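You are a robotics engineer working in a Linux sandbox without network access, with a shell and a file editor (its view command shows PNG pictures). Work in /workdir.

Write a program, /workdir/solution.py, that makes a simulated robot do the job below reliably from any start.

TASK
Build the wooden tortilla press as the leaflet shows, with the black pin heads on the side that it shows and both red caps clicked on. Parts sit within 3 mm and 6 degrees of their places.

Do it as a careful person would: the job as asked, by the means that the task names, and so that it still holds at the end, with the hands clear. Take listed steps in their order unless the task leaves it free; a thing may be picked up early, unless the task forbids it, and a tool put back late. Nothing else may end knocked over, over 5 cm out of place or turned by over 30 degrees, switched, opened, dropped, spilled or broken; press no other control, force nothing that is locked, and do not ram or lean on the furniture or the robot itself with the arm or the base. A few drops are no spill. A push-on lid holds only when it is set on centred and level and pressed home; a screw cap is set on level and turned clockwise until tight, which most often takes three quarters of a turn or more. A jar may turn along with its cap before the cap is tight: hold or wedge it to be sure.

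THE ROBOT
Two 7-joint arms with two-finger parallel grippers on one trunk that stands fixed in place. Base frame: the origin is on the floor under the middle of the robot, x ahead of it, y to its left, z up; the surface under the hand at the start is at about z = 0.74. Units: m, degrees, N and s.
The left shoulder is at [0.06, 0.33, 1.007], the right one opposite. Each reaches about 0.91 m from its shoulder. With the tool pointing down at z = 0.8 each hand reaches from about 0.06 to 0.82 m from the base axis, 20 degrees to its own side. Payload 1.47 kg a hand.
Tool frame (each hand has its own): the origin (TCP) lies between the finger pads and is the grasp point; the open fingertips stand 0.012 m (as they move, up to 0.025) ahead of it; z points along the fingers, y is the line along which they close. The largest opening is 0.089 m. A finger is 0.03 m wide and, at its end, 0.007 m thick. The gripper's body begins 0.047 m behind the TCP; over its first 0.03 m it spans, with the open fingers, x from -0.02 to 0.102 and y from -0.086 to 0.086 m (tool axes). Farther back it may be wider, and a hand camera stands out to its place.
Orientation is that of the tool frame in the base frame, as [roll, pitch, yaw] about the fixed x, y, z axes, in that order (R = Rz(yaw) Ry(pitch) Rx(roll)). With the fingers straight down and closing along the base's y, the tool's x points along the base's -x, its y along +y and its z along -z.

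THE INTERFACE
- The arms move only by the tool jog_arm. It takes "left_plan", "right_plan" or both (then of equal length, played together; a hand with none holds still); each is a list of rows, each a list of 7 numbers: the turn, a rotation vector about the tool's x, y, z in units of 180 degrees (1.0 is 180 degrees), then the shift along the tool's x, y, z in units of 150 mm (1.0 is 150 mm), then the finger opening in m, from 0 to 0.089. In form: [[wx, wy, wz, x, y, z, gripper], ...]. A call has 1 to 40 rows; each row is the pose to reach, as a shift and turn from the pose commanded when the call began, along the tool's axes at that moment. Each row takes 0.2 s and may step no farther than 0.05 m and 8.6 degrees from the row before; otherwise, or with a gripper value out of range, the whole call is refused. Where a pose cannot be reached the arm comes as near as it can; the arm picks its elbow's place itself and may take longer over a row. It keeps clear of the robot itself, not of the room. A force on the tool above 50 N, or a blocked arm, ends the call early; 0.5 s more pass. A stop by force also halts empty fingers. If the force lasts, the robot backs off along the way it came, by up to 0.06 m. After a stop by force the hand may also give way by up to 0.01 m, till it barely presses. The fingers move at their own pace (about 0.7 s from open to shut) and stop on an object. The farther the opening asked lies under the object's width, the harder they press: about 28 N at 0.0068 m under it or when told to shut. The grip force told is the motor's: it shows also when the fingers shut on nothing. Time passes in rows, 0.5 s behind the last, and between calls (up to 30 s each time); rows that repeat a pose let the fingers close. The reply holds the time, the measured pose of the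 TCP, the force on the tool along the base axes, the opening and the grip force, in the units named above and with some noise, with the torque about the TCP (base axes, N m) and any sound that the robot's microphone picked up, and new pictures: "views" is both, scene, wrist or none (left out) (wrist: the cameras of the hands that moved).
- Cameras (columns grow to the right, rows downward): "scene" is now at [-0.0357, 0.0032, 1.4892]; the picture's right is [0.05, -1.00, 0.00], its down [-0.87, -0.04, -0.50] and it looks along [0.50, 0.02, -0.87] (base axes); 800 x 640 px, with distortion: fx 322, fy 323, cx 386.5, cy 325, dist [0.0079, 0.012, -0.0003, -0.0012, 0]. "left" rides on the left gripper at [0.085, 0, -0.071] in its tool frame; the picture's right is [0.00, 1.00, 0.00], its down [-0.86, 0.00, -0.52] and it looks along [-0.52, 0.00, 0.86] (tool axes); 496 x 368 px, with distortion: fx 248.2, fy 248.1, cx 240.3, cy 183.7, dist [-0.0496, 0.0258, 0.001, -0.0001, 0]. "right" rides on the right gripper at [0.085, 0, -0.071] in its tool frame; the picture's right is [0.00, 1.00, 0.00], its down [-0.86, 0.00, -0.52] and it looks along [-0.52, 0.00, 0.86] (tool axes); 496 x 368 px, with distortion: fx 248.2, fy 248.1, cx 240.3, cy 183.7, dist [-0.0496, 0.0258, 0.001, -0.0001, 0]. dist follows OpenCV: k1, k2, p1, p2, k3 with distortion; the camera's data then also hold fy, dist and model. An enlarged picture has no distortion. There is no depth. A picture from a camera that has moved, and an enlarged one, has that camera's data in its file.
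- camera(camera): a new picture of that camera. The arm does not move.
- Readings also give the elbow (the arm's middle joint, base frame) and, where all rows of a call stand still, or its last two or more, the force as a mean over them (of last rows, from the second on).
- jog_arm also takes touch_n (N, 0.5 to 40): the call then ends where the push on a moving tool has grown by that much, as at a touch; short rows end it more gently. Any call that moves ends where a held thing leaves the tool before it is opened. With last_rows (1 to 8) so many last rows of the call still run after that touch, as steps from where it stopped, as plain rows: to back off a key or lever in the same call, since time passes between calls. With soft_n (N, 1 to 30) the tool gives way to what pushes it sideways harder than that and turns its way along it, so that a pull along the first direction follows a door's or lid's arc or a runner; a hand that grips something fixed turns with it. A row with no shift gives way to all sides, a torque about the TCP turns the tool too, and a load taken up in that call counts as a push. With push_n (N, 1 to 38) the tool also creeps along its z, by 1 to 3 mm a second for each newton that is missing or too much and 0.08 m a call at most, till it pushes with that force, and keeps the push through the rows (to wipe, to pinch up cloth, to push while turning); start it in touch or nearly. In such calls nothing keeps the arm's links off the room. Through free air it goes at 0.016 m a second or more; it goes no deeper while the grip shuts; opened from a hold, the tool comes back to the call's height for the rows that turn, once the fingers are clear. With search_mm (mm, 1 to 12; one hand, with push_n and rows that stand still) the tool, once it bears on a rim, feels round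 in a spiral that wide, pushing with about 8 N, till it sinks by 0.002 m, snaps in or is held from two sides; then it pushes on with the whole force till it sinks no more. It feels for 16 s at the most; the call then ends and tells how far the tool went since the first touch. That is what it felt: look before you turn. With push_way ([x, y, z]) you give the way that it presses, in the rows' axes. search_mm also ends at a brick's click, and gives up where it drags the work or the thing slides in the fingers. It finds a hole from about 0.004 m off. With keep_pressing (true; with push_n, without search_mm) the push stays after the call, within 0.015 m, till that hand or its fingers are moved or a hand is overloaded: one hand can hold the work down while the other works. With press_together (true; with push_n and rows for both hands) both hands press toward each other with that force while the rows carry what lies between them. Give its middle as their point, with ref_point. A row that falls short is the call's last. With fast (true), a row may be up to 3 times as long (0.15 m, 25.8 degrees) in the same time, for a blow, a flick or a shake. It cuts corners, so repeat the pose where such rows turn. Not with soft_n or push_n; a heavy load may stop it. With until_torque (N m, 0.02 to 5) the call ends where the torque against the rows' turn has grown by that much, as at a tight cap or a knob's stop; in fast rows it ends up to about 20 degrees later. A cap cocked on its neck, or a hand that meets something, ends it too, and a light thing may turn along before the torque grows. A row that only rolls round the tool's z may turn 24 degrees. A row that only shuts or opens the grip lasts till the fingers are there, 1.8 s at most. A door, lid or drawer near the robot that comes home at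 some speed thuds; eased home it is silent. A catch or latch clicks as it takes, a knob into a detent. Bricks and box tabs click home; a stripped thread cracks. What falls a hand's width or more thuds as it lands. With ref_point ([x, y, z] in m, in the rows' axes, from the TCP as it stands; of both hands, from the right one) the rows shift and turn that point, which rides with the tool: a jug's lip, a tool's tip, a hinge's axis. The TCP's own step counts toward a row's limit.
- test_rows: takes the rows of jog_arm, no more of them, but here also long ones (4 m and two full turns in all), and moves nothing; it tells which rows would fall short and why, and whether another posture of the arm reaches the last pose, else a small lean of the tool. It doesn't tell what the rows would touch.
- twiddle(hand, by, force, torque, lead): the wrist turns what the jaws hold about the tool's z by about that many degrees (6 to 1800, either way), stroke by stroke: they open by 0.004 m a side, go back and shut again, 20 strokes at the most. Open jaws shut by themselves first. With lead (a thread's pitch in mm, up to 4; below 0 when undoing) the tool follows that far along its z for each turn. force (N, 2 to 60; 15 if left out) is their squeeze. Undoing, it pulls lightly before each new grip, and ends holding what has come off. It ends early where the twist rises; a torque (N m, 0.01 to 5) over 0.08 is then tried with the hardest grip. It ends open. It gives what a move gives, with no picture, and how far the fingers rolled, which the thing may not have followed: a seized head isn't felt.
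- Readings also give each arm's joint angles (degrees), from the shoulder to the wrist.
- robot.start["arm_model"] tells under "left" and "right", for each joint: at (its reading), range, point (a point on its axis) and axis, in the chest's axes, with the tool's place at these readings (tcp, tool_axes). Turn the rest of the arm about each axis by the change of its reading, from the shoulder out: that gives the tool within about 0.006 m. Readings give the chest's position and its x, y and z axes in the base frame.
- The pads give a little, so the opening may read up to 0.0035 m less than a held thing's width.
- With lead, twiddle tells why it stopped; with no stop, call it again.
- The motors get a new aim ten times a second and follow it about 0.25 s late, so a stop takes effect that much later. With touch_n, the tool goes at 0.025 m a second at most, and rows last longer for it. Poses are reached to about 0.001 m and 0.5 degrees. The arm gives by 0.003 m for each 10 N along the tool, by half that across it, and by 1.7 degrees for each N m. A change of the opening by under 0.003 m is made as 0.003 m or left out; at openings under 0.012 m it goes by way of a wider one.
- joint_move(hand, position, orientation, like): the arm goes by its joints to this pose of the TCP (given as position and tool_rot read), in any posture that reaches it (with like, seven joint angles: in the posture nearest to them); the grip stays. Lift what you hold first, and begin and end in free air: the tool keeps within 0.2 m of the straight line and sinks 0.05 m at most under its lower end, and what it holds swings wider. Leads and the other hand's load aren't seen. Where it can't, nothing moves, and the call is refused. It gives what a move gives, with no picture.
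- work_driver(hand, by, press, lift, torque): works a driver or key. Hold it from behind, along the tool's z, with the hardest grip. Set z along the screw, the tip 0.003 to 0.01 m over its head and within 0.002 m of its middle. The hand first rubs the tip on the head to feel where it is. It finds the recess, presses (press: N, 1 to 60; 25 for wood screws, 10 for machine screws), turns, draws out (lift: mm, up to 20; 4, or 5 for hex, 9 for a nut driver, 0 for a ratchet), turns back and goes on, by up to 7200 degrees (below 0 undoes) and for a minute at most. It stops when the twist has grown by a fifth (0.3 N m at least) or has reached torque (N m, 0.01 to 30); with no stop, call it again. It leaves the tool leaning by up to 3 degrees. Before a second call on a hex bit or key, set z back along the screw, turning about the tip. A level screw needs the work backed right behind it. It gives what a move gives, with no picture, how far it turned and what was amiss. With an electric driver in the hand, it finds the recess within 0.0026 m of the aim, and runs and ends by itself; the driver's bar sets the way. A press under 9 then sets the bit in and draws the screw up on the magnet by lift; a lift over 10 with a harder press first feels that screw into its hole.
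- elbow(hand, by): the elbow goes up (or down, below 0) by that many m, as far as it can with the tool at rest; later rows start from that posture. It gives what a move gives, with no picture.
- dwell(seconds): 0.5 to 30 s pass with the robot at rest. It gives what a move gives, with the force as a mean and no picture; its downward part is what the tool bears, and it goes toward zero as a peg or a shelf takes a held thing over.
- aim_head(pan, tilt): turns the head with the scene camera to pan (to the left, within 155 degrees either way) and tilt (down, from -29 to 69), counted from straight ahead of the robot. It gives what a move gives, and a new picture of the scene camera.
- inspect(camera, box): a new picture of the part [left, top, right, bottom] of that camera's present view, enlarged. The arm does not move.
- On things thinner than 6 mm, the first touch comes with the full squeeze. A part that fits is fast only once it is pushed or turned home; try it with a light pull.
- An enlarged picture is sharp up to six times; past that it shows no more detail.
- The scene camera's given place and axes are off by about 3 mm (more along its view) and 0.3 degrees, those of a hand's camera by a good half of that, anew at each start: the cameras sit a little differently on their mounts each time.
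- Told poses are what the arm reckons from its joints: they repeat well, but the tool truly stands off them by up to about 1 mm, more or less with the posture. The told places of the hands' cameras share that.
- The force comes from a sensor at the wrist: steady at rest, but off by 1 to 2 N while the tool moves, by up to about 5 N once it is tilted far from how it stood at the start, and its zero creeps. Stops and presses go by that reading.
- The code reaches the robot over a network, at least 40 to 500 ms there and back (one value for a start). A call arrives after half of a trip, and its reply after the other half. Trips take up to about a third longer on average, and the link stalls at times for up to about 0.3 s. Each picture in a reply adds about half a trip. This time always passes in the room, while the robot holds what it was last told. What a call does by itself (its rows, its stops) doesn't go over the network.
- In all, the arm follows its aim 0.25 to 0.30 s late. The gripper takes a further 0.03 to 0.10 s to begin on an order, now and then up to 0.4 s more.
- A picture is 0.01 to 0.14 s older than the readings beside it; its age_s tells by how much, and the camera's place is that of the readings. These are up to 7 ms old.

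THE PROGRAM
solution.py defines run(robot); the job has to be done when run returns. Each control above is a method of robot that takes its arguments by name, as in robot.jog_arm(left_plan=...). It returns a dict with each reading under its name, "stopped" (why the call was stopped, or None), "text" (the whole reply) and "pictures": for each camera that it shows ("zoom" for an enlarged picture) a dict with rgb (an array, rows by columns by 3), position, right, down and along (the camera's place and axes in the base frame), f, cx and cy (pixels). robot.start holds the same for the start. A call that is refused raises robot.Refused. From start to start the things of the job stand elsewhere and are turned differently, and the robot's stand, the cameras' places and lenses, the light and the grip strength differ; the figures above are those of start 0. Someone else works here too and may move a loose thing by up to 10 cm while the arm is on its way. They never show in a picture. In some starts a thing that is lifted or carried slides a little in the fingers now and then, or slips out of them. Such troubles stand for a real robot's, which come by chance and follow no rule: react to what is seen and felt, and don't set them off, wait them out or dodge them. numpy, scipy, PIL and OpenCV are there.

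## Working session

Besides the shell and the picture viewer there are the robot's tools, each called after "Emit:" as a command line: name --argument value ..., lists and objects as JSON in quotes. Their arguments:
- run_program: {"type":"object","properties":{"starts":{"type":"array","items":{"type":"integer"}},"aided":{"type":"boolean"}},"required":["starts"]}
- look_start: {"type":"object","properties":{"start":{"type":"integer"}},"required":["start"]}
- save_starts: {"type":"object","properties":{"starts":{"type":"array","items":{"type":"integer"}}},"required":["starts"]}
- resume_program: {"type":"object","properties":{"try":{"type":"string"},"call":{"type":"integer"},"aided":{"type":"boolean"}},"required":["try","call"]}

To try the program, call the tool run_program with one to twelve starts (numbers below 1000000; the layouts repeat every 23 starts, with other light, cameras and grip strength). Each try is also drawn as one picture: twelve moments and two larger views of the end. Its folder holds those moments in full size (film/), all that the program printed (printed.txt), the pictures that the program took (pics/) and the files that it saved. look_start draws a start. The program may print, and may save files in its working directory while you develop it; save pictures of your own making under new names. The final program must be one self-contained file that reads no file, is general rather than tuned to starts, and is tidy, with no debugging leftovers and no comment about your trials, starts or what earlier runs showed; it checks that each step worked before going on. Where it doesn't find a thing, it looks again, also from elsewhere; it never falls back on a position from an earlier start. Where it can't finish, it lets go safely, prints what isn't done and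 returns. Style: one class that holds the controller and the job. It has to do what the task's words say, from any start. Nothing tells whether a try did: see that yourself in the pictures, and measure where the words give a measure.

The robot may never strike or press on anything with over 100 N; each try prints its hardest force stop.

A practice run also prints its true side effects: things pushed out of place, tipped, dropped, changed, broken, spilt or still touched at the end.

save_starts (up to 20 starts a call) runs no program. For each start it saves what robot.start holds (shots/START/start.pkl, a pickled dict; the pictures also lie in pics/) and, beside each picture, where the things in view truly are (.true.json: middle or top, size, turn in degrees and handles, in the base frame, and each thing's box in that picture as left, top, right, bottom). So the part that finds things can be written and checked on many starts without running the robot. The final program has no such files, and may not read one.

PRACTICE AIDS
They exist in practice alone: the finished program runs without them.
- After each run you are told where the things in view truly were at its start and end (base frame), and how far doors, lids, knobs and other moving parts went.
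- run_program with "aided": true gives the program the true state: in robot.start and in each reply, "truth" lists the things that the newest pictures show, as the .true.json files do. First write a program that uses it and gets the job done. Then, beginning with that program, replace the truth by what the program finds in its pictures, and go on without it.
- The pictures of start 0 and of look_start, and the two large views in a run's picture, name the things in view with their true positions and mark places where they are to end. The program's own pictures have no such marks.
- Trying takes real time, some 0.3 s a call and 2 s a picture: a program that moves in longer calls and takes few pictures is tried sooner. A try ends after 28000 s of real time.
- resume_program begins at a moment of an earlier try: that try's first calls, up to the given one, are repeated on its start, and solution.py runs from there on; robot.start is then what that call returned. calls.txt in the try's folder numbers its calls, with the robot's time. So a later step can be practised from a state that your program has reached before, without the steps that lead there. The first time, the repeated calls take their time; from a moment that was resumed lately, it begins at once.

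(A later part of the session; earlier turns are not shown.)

```bash
cd /workdir/dev; wc -l *.py; cat mk; cat geo.py grips.py
```

```text
    49 base.py
    39 c1.py
    31 e1.py
    27 e2.py
    33 e3.py
    52 e4.py
    36 e5.py
    26 e6.py
   282 geo.py
    94 grips.py
    30 kin.py
    38 lab.py
    34 m1.py
    25 m2.py
    17 m3.py
    44 meas.py
    11 mont.py
   336 motion.py
    96 plan.py
   246 sight.py
    14 t1.py
    21 t2.py
    37 t3.py
    36 util.py
     6 v1.py
     8 v2.py
    14 v3.py
    15 v4.py
   291 vision.py
  1988 total
#!/bin/bash
cd /workdir/dev; cat "$@" > ../solution.py
"""Builds the wooden tortilla press with both arms.

Every part is known by its shape. The cameras find the parts by fitting these shapes to the
pictures, an arm model picks grips and paths that touch nothing else, and each joint is aimed
by measuring the held part and its seat in the same picture. Lengths are in m unless marked.
"""
import itertools
from types import SimpleNamespace as Record

import cv2
import numpy as np
from scipy.ndimage import map_coordinates
from scipy.spatial.transform import Rotation

MM = 1e-3
TABLE = 0.74
HANDS = ("left", "right")
X, Y, Z = np.eye(3)
GREEN, PALE, BROWN, RED, DARK, GREY, TEAL, PAPER = range(8)


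# ---------------------------------------------------------------- poses

def shift(x=0.0, y=0.0, z=0.0):
    pose = np.eye(4)
    pose[:3, 3] = x, y, z
    return pose


def turn(axis, degrees):
    pose = np.eye(4)
    pose[:3, :3] = Rotation.from_rotvec(unit(axis) * np.radians(degrees)).as_matrix()
    return pose


def frame(origin, y, z):
    """The pose (or poses) with this origin and these y and z axes."""
    columns = np.stack(np.broadcast_arrays(np.cross(y, z), y, z, origin), -1)
    pose = np.tile(np.eye(4), columns.shape[:-2] + (1, 1))
    pose[..., :3, :] = columns
    return pose


def nudge(step):
    """The pose for a shift step[:3] and a rotation vector step[3:]."""
    pose = shift(*step[:3])
    pose[:3, :3] = Rotation.from_rotvec(step[3:]).as_matrix()
    return pose


def between(a, b):
    """The shift and rotation vector that lead from pose a to pose b, in a's axes."""
    delta = inverse(a) @ b
    return np.concatenate([delta[:3, 3], Rotation.from_matrix(delta[:3, :3]).as_rotvec()])


def inverse(pose):
    return np.linalg.inv(pose)


def carry(pose, points):
    return points @ np.swapaxes(pose[..., :3, :3], -1, -2) + pose[..., None, :3, 3]


def length(v):
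    return np.linalg.norm(v, axis=-1)


def unit(v):
    return np.asarray(v, float) / np.maximum(length(v), 1e-12)[..., None]


def spread(low, high, step):
    """The middles of equal pieces of the range, each about step long."""
    count = max(1, int(round((high - low) / step)))
    return low + (np.arange(count) + 0.5) * (high - low) / count


# ---------------------------------------------------------------- shapes (given in mm)
# A piece has a bounding box, edge points (place, direction, the normals on both sides, whether
# it is a crease) and skin points (place, normal, colour, area).

def edge_points(places, along, side_a, side_b, crease=True):
    columns = [np.broadcast_to(c, np.shape(places)) for c in (places, along, side_a, side_b)]
    return np.column_stack(columns + [np.full(len(places), float(crease))])


def block(xs, ys, zs, colour, pose=np.eye(4)):
    bounds = np.array([xs, ys, zs], float)
    middle, half = bounds.mean(1), (bounds[:, 1] - bounds[:, 0]) / 2
    edges, skin = [], []
    for i, j, k in ((0, 1, 2), (1, 2, 0), (2, 0, 1)):
        u, v, w = np.eye(3)[[i, j, k]]
        run = spread(-half[i], half[i], max(2.0, half[i] / 14))[:, None] * u
        for a, b in itertools.product((-1, 1), repeat=2):
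            edges.append(edge_points(middle + run + a * half * v + b * half * w, u, a * v, b * w))
        step = max(5.0, half.max() / 6)
        face = [a * v + b * w for a in spread(-half[j], half[j], step)
                for b in spread(-half[k], half[k], step)]
        area = 4 * half[j] * half[k] / len(face)
        skin += [[*(middle + s * half * u + p), *(s * u), colour, area]
                 for p in face for s in (-1, 1)]
    edges, skin = np.vstack(edges), np.array(skin)
    edges[:, :12] = (edges[:, :12].reshape(-1, 4, 3) @ pose[:3, :3].T).reshape(-1, 12)
    skin[:, :6] = (skin[:, :6].reshape(-1, 2, 3) @ pose[:3, :3].T).reshape(-1, 6)
    return Record(pose=pose @ shift(*middle * MM), half=half * MM, edges=edges, skin=skin)


def lathe(profile, colour, axis=Z, foot=(0, 0, 0)):
    """A turned piece; the profile lists (height, radius) from one end to the other."""
    across = unit(np.cross(axis, Y))
    angles = np.radians(np.arange(0, 360, 7.5))[:, None]
    ring = lambda a: np.cos(a) * across + np.sin(a) * np.cross(axis, across)
    out, half_step = ring(angles), np.radians(3.75)
    path = np.array([(profile[0][0], 0), *profile, (profile[-1][0], 0)], float)
    slopes = unit(np.diff(path, axis=0))
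    normal = lambda k, radial: slopes[k, 0] * radial - slopes[k, 1] * axis
    edges, skin = [], []
    for k in range(len(slopes)):
        (h0, r0), (h1, r1) = path[k], path[k + 1]
        if k:
            crease = slopes[k] @ slopes[k - 1] < 0.9
            edges.append(edge_points(foot + h0 * axis + r0 * out, np.cross(axis, out),
                                     normal(k - 1, out), normal(k, out), crease))
        span = length(path[k + 1] - path[k])
        for t in spread(0, 1, max(2.0, span / 24) / span) if h1 > h0 else []:
            places = foot + (h0 + t * (h1 - h0)) * axis + (r0 + t * (r1 - r0)) * out
            edges.append(edge_points(places, slopes[k, 0] * axis + slopes[k, 1] * out,
                                     normal(k, ring(angles - half_step)),
                                     normal(k, ring(angles + half_step)), False))
        bands = spread(0, 1, max(5.0, span / 8) / span)
        for t in bands:
            radius = r0 + t * (r1 - r0)
            places = foot + (h0 + t * (h1 - h0)) * axis + radius * out[::4]
            area = np.pi * radius * span / len(bands) / 6
            skin.append(np.column_stack([places, normal(k, out[::4]), [[colour, area]] * 12]))
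    low, high, radius = path[0, 0], path[-1, 0], path[:, 1].max()
    half = np.where(np.abs(axis) > 0.5, (high - low) / 2, radius)
    return Record(pose=shift(*(foot + axis * (low + high) / 2) * MM), half=half * MM,
                  edges=np.vstack(edges), skin=np.vstack(skin))


def round_mark(middle, normal, radius):
    u = unit(np.cross(normal, X))
    angles = np.radians(np.arange(0, 360, 15))[:, None]
    out = np.cos(angles) * u + np.sin(angles) * np.cross(normal, u)
    return edge_points(middle + radius * out, np.cross(normal, out), normal, normal)


def square_mark(middle, half):
    run = spread(-half, half, 2.0)[:, None]
    return np.vstack([edge_points(middle + run * u + half * np.cross(Z, u), u, Z, Z)
                      for u in (X, Y, -X, -Y)])


def shape(pieces, marks=()):
    """Joins pieces and the outlines of holes in the first of them to one thing."""
    edges = np.vstack([p.edges for p in pieces] + list(marks))
    skin = np.vstack([p.skin for p in pieces])
    edge_of = [i for i, p in enumerate(pieces) for _ in p.edges]
    return Record(
        poses=np.array([p.pose for p in pieces]), halves=np.array([p.half for p in pieces]),
        edge=edges[:, :3] * MM, along=edges[:, 3:6], side_a=edges[:, 6:9], side_b=edges[:, 9:12],
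        crease=edges[:, 12] > 0, edge_of=np.array(edge_of + [0] * (len(edges) - len(edge_of))),
        skin=skin[:, :3] * MM, normal=skin[:, 3:6], colour=skin[:, 6].astype(int),
        area=skin[:, 7], skin_of=np.array([i for i, p in enumerate(pieces) for _ in p.skin]),
        colours=np.array([int(p.skin[0, 6]) for p in pieces]))


def bore(x, z, half_width):
    return [round_mark(np.array([x, s * half_width, z]), s * Y, 4.7) for s in (-1, 1)]


def post(height, bore_height):
    return shape([block((-17, 17), (-9, 9), (24, height), PALE),
                  block((-7.5, 7.5), (-7.5, 7.5), (0, 24), PALE)], bore(0, bore_height, 9))


# The press's frame is the board's: x toward the hinge, the pin heads toward -y. Posts, lid and
# lever share these axes. A pin's z runs from under its head to its tip, a cap's into its mouth.
SHAPES = {
    "board": shape([block((-125, 125), (-80, 80), (0, 28), BROWN)],
                   [square_mark(np.array([x, y, 28]), 8.05)
                    for x in (-100, 100) for y in (-24.8, 24.8)]),
    "short post": post(72, 56),
    "tall post": post(98, 80),
    "lid": shape([block((-70, 114), (-15, 15), (20, 44), BROWN),
                  block((-78, 82), (-80, 80), (0, 20), BROWN)], bore(100, 32, 15)),
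    "lever": shape([block((-117, 70), (-15, 15), (0, 24), PALE),
                    lathe([(70, 9), (95, 11.5), (132, 11.5), (141, 8), (145, 3)], TEAL, X,
                          (0, 0, 12))], bore(-100, 12, 15)),
    "pin": shape([lathe([(-18, 8), (-15, 11), (0, 11)], DARK),
                  lathe([(0, 4), (77.7, 4), (79, 2.7)], GREY)]),
    "cap": shape([lathe([(0, 11), (15, 11), (18, 8)], RED)], [round_mark(0 * Z, -Z, 5.5)] * 2),
    "block": shape([block((-115, 115), (-30, 30), (0, 26), PALE)],
                   [round_mark(np.array([x, 0, 26]), Z, 11.2) for x in (-87, -29, 29, 87)]),
    "rest": shape([block((-60, 60), (-30, 30), (0, 17), PALE)]),
    "leaflet": shape([block((-2, 0), (-210, 210), (0, 304), PAPER, turn(Y, -30)),
                      block((-190, -2), (-210, 210), (0, 2), PAPER)]),
    "open fingers": shape([block((-14.2, 14.8), sorted((s * y0, s * y1)), zs, DARK) for s in (-1, 1)
                           for y0, y1, zs in ((44.4, 47.2, (-26, 10.4)), (47.2, 52.7, (-1, 11)))]),
}


def hand_boxes(opening):
    """Boxes (x, y, z ranges in mm, tool frame) that hold the gripper; its fingers come first."""
    inner = opening / MM / 2
    link = inner - 9
    tip = np.sqrt(55 ** 2 - link ** 2) - 30
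    elbow = 74 - 0.1 * (tip - 12) + 0.55 * (inner - 22)
    sides = [((-15, 15), (inner, inner + 7), (tip - 38, tip)),
             ((-15, 15), (inner + 7, inner + 13), (tip - 38, tip - 10)),
             ((-17, 17), (inner, inner + 19), (tip - 62, tip - 34)),
             ((-17, 17), (inner + 19, inner + 37), (-75, tip - 48)),
             ((-8, 8), (40, elbow), (-90, tip - 63))]
    boxes = [(x, sorted(s * np.array(y)), z) for x, y, z in sides for s in (-1, 1)]
    boxes += [((-22, 28), (-56, 56), (-80, -48)), ((-38, 38), (-55, 55), (-150, -80)),
              ((-53, -30), (-22, 22), (-118, -80)), ((70, 106), (-15, 15), (-99, -64)),
              ((36, 75), (-6, 6), (-122, -88))]
    return np.array(boxes, float) * MM


# ---------------------------------------------------------------- boxes and cameras

def solids(things):
    """The boxes of these things, as poses and half sizes."""
    if not things:
        return np.zeros((0, 4, 4)), np.zeros((0, 3))
    return (np.concatenate([t.pose @ t.shape.poses for t in things]),
            np.concatenate([t.shape.halves for t in things]))


def box_set(ranges):
    """Poses and half sizes of boxes that are given by their x, y and z ranges."""
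    return frame(ranges.mean(-1), Y, Z), (ranges[..., 1] - ranges[..., 0]) / 2


def box_gaps(poses_a, halves_a, poses_b, halves_b):
    """How far paired boxes are apart at least, by their separating axes; below 0 they overlap."""
    a, b = np.swapaxes(poses_a[:, :3, :3], 1, 2), np.swapaxes(poses_b[:, :3, :3], 1, 2)
    axes = np.concatenate([a, b, np.cross(a[:, :, None], b[:, None]).reshape(-1, 9, 3)], 1)
    apart = np.abs(axes @ (poses_b - poses_a)[:, :3, 3:])
    for poses, halves in ((poses_a, halves_a), (poses_b, halves_b)):
        apart -= np.abs(axes @ poses[:, :3, :3]) @ halves[..., None]
    size = length(axes)
    return np.where(size > 1e-3, apart[..., 0] / np.maximum(size, 1e-3), -np.inf).max(1)


def clearance(poses, halves, fixed_poses, fixed_halves, cap=0.03):
    """The least gap, up to cap, between each row of moving boxes and a set of fixed boxes."""
    least = np.full(len(poses), cap)
    local = carry(inverse(fixed_poses), poses[..., :3, 3].reshape(-1, 3))
    rough = length(np.maximum(np.abs(local) - fixed_halves[:, None], 0))
    near = rough.reshape(len(fixed_poses), *poses.shape[:2]) < length(halves) + cap
    fixed, row, box = np.nonzero(near)
    np.minimum.at(least, row, box_gaps(poses[row, box], halves[box],
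                                       fixed_poses[fixed], fixed_halves[fixed]))
    return least


def ray_entries(eye, points, poses, halves):
    """For each box and point: at which share of the way from the eye it is entered, or inf."""
    into = inverse(poses)
    start = carry(into, eye[None])
    way = carry(into, points) - start
    way[np.abs(way) < 1e-12] = 1e-12
    a, b = (-halves[:, None] - start) / way, (halves[:, None] - start) / way
    near, far = np.minimum(a, b).max(-1), np.maximum(a, b).min(-1)
    return np.where((near < far) & (far > 0), near, np.inf)


def project(view, points):
    """Pixels and depths of points in a view."""
    local = (points - view.pose[:3, 3]) @ view.pose[:3, :3]
    depth = local[..., 2]
    return local[..., :2] / np.maximum(depth, 1e-3)[..., None] * view.f + view.centre, depth


def rays(view, pixels):
    """The ways along which pixels look, each one unit deep."""
    flat = (pixels - view.centre) / view.f
    return np.concatenate([flat, np.ones_like(flat[..., :1])], -1) @ view.pose[:3, :3].T


# ---------------------------------------------------------------- grips and seats (given in mm)

def grip_set(closing, width, patch, down, angles, bounds, cost=0.0):
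    """Tool poses in a part's frame, leaning by the angles from the way down. The pads cover as
    much of the patch as they can while their corners stay within bounds(approach)."""
    patch = np.array(list(itertools.product(*[spread(*r, 1.5) for r in patch])))
    offsets = np.array(list(itertools.product(np.arange(-22, 22.5), [0], np.arange(-32, 12.5))))
    corners = np.array(list(itertools.product((-15, 15), [0], (-12, 25))))
    poses, costs = [], []
    for angle, flip in itertools.product(angles, (1, -1)):
        base = frame(patch.mean(0), flip * closing, turn(closing, angle)[:3, :3] @ down)
        low, high = np.array(bounds(base[:3, 2]), float).T
        reach = carry(base, offsets[:, None] + corners)
        allowed = offsets[((reach >= low) & (reach <= high)).all((1, 2))]
        local = carry(inverse(base), patch) - allowed[:, None]
        inside = np.minimum(15 - np.abs(local[..., 0]), 18.5 - np.abs(local[..., 2] - 6.5))
        cover = np.clip(inside / 4, 0, 1).mean(1) - 1e-3 * length(allowed + [0, 0, 6.5])
        pose = base @ shift(*allowed[cover.argmax()])
        pose[:3, 3] *= MM
        poses.append(pose)
        costs.append(cost + 2 * (1 - cover.max()))
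    return Record(poses=np.array(poses), costs=np.array(costs), width=width * MM,
                  opening=(width + 14) * MM)


ANY = (-999, 999)


def post_grips(height):
    def bounds(approach):
        flat = [(-999, s) if a > 0.7 else (-s, 999) if a < -0.7 else ANY
                for a, s in zip(approach, (14, 6))]
        return flat + [(max(28, height - 34), 999)]

    top, angles = (height - 26, height), (0, 15, 30, 42, 56, 70, 90)
    return [grip_set(Y, 18, [(-17, 17), (0, 0), top], -Z, angles, bounds),
            grip_set(X, 34, [(0, 0), (-9, 9), top], -Z, angles, bounds)]


LEANS = (0, -10, 10, -20, 20, -30, 30, -42, 42)
GRIPS = {
    "short post": post_grips(72),
    "tall post": post_grips(98),
    "lid": [grip_set(Y, 30, [(-9, 21), (0, 0), (22, 44)], -Z, LEANS,
                     lambda _: [ANY, ANY, (23, 999)])],
    "lever": [grip_set(Y, 30, [(-20, 10), (0, 0), (2, 24)], -Z, LEANS,
                       lambda _: [ANY, ANY, (3, 999)])],
    "pin": [grip_set(Y, 22, [(0, 0), (0, 0), (-15, -2)], X, (0, -15, -30),
                     lambda _, deep=deep: [(-999, deep), ANY, (-999, -2.6)], cost)
            for deep, cost in ((13, 0), (8.3, 0.5))],
    "cap": [grip_set(Y, 22, [(0, 0), (0, 0), (2, 15)], -Z, angles, lambda _, b=bounds: b, cost)
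            for angles, bounds, cost in (((0, 20, 35, 45, 55, 65), [ANY, ANY, (2.6, 999)], 0),
                                         ((65, 90), [(-8.3, 999), ANY, (2.6, 999)], 0.5),
                                         ((135, 180), [(-8.3, 999), ANY, (-999, 15.3)], 0.5))],
}


def push_set(end, way):
    """Poses in which the front edge of the shut fingertips bears on the middle of a part's end."""
    poses = [frame(end * MM * Z, flip * Y, turn(Y, way * angle)[:3, :3] @ Z * way)
             for angle in (25, 40, 55, 70) for flip in (1, -1)]
    poses = [p @ shift(-14.5 * MM * np.sign(way * p[2, 0]), 0, -24 * MM) for p in poses]
    return Record(poses=np.array(poses), costs=np.repeat([0.3, 0, 0, 0.2], 2), width=0, opening=0)


PUSHES = {"pin": push_set(-18, 1), "cap": push_set(18, -1)}
LIFT = np.outer([0.02, 0.045, 0.075, 0.11], Z)
HALF_TURNS = np.array([turn(Z, 0), turn(Z, 180)])
ROLLS = np.array([turn(Z, a) for a in range(0, 360, 15)])
LIKE_POSES = {"short post": HALF_TURNS, "tall post": HALF_TURNS, "lid": HALF_TURNS[:1],
              "lever": HALF_TURNS[:1], "pin": ROLLS, "cap": ROLLS}


def seat(kind, place, way, entry, stroke, aside=0):
    """Where a part goes in the press, the way in, and how far before its place it first meets
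    something (entry) and is clear of everything (stroke). It comes in aside by so much in x."""
    pose = frame(np.array(place) * MM, *((Y, Z) if way[2] else (X, Y)))
    return Record(kind=kind, pose=pose, way=way, entry=entry * MM, stroke=stroke * MM,
                  aside=aside * MM * X, part=None, clicked=False)


def leaflet_steps():
    """The seats in the order of the leaflet; those of one step may be filled in any order."""
    def pin_and_cap(x, z):
        pin, cap = seat("pin", (x, -33.8, z), Y, 79, 92), seat("cap", (x, 33.8, z), -Y, 11.4, 30)
        cap.pin = pin
        return [[pin], [cap]]

    return [[seat("short post", (100, y, 4), -Z, 24, 40) for y in (-24.8, 24.8)],
            [seat("tall post", (-100, y, 4), -Z, 24, 40) for y in (-24.8, 24.8)],
            [seat("lid", (0, 0, 28), -Z, 48, 85, aside=-2)], *pin_and_cap(100, 60),
            [seat("lever", (0, 0, 72), -Z, 30, 45)], *pin_and_cap(-100, 84)]
```

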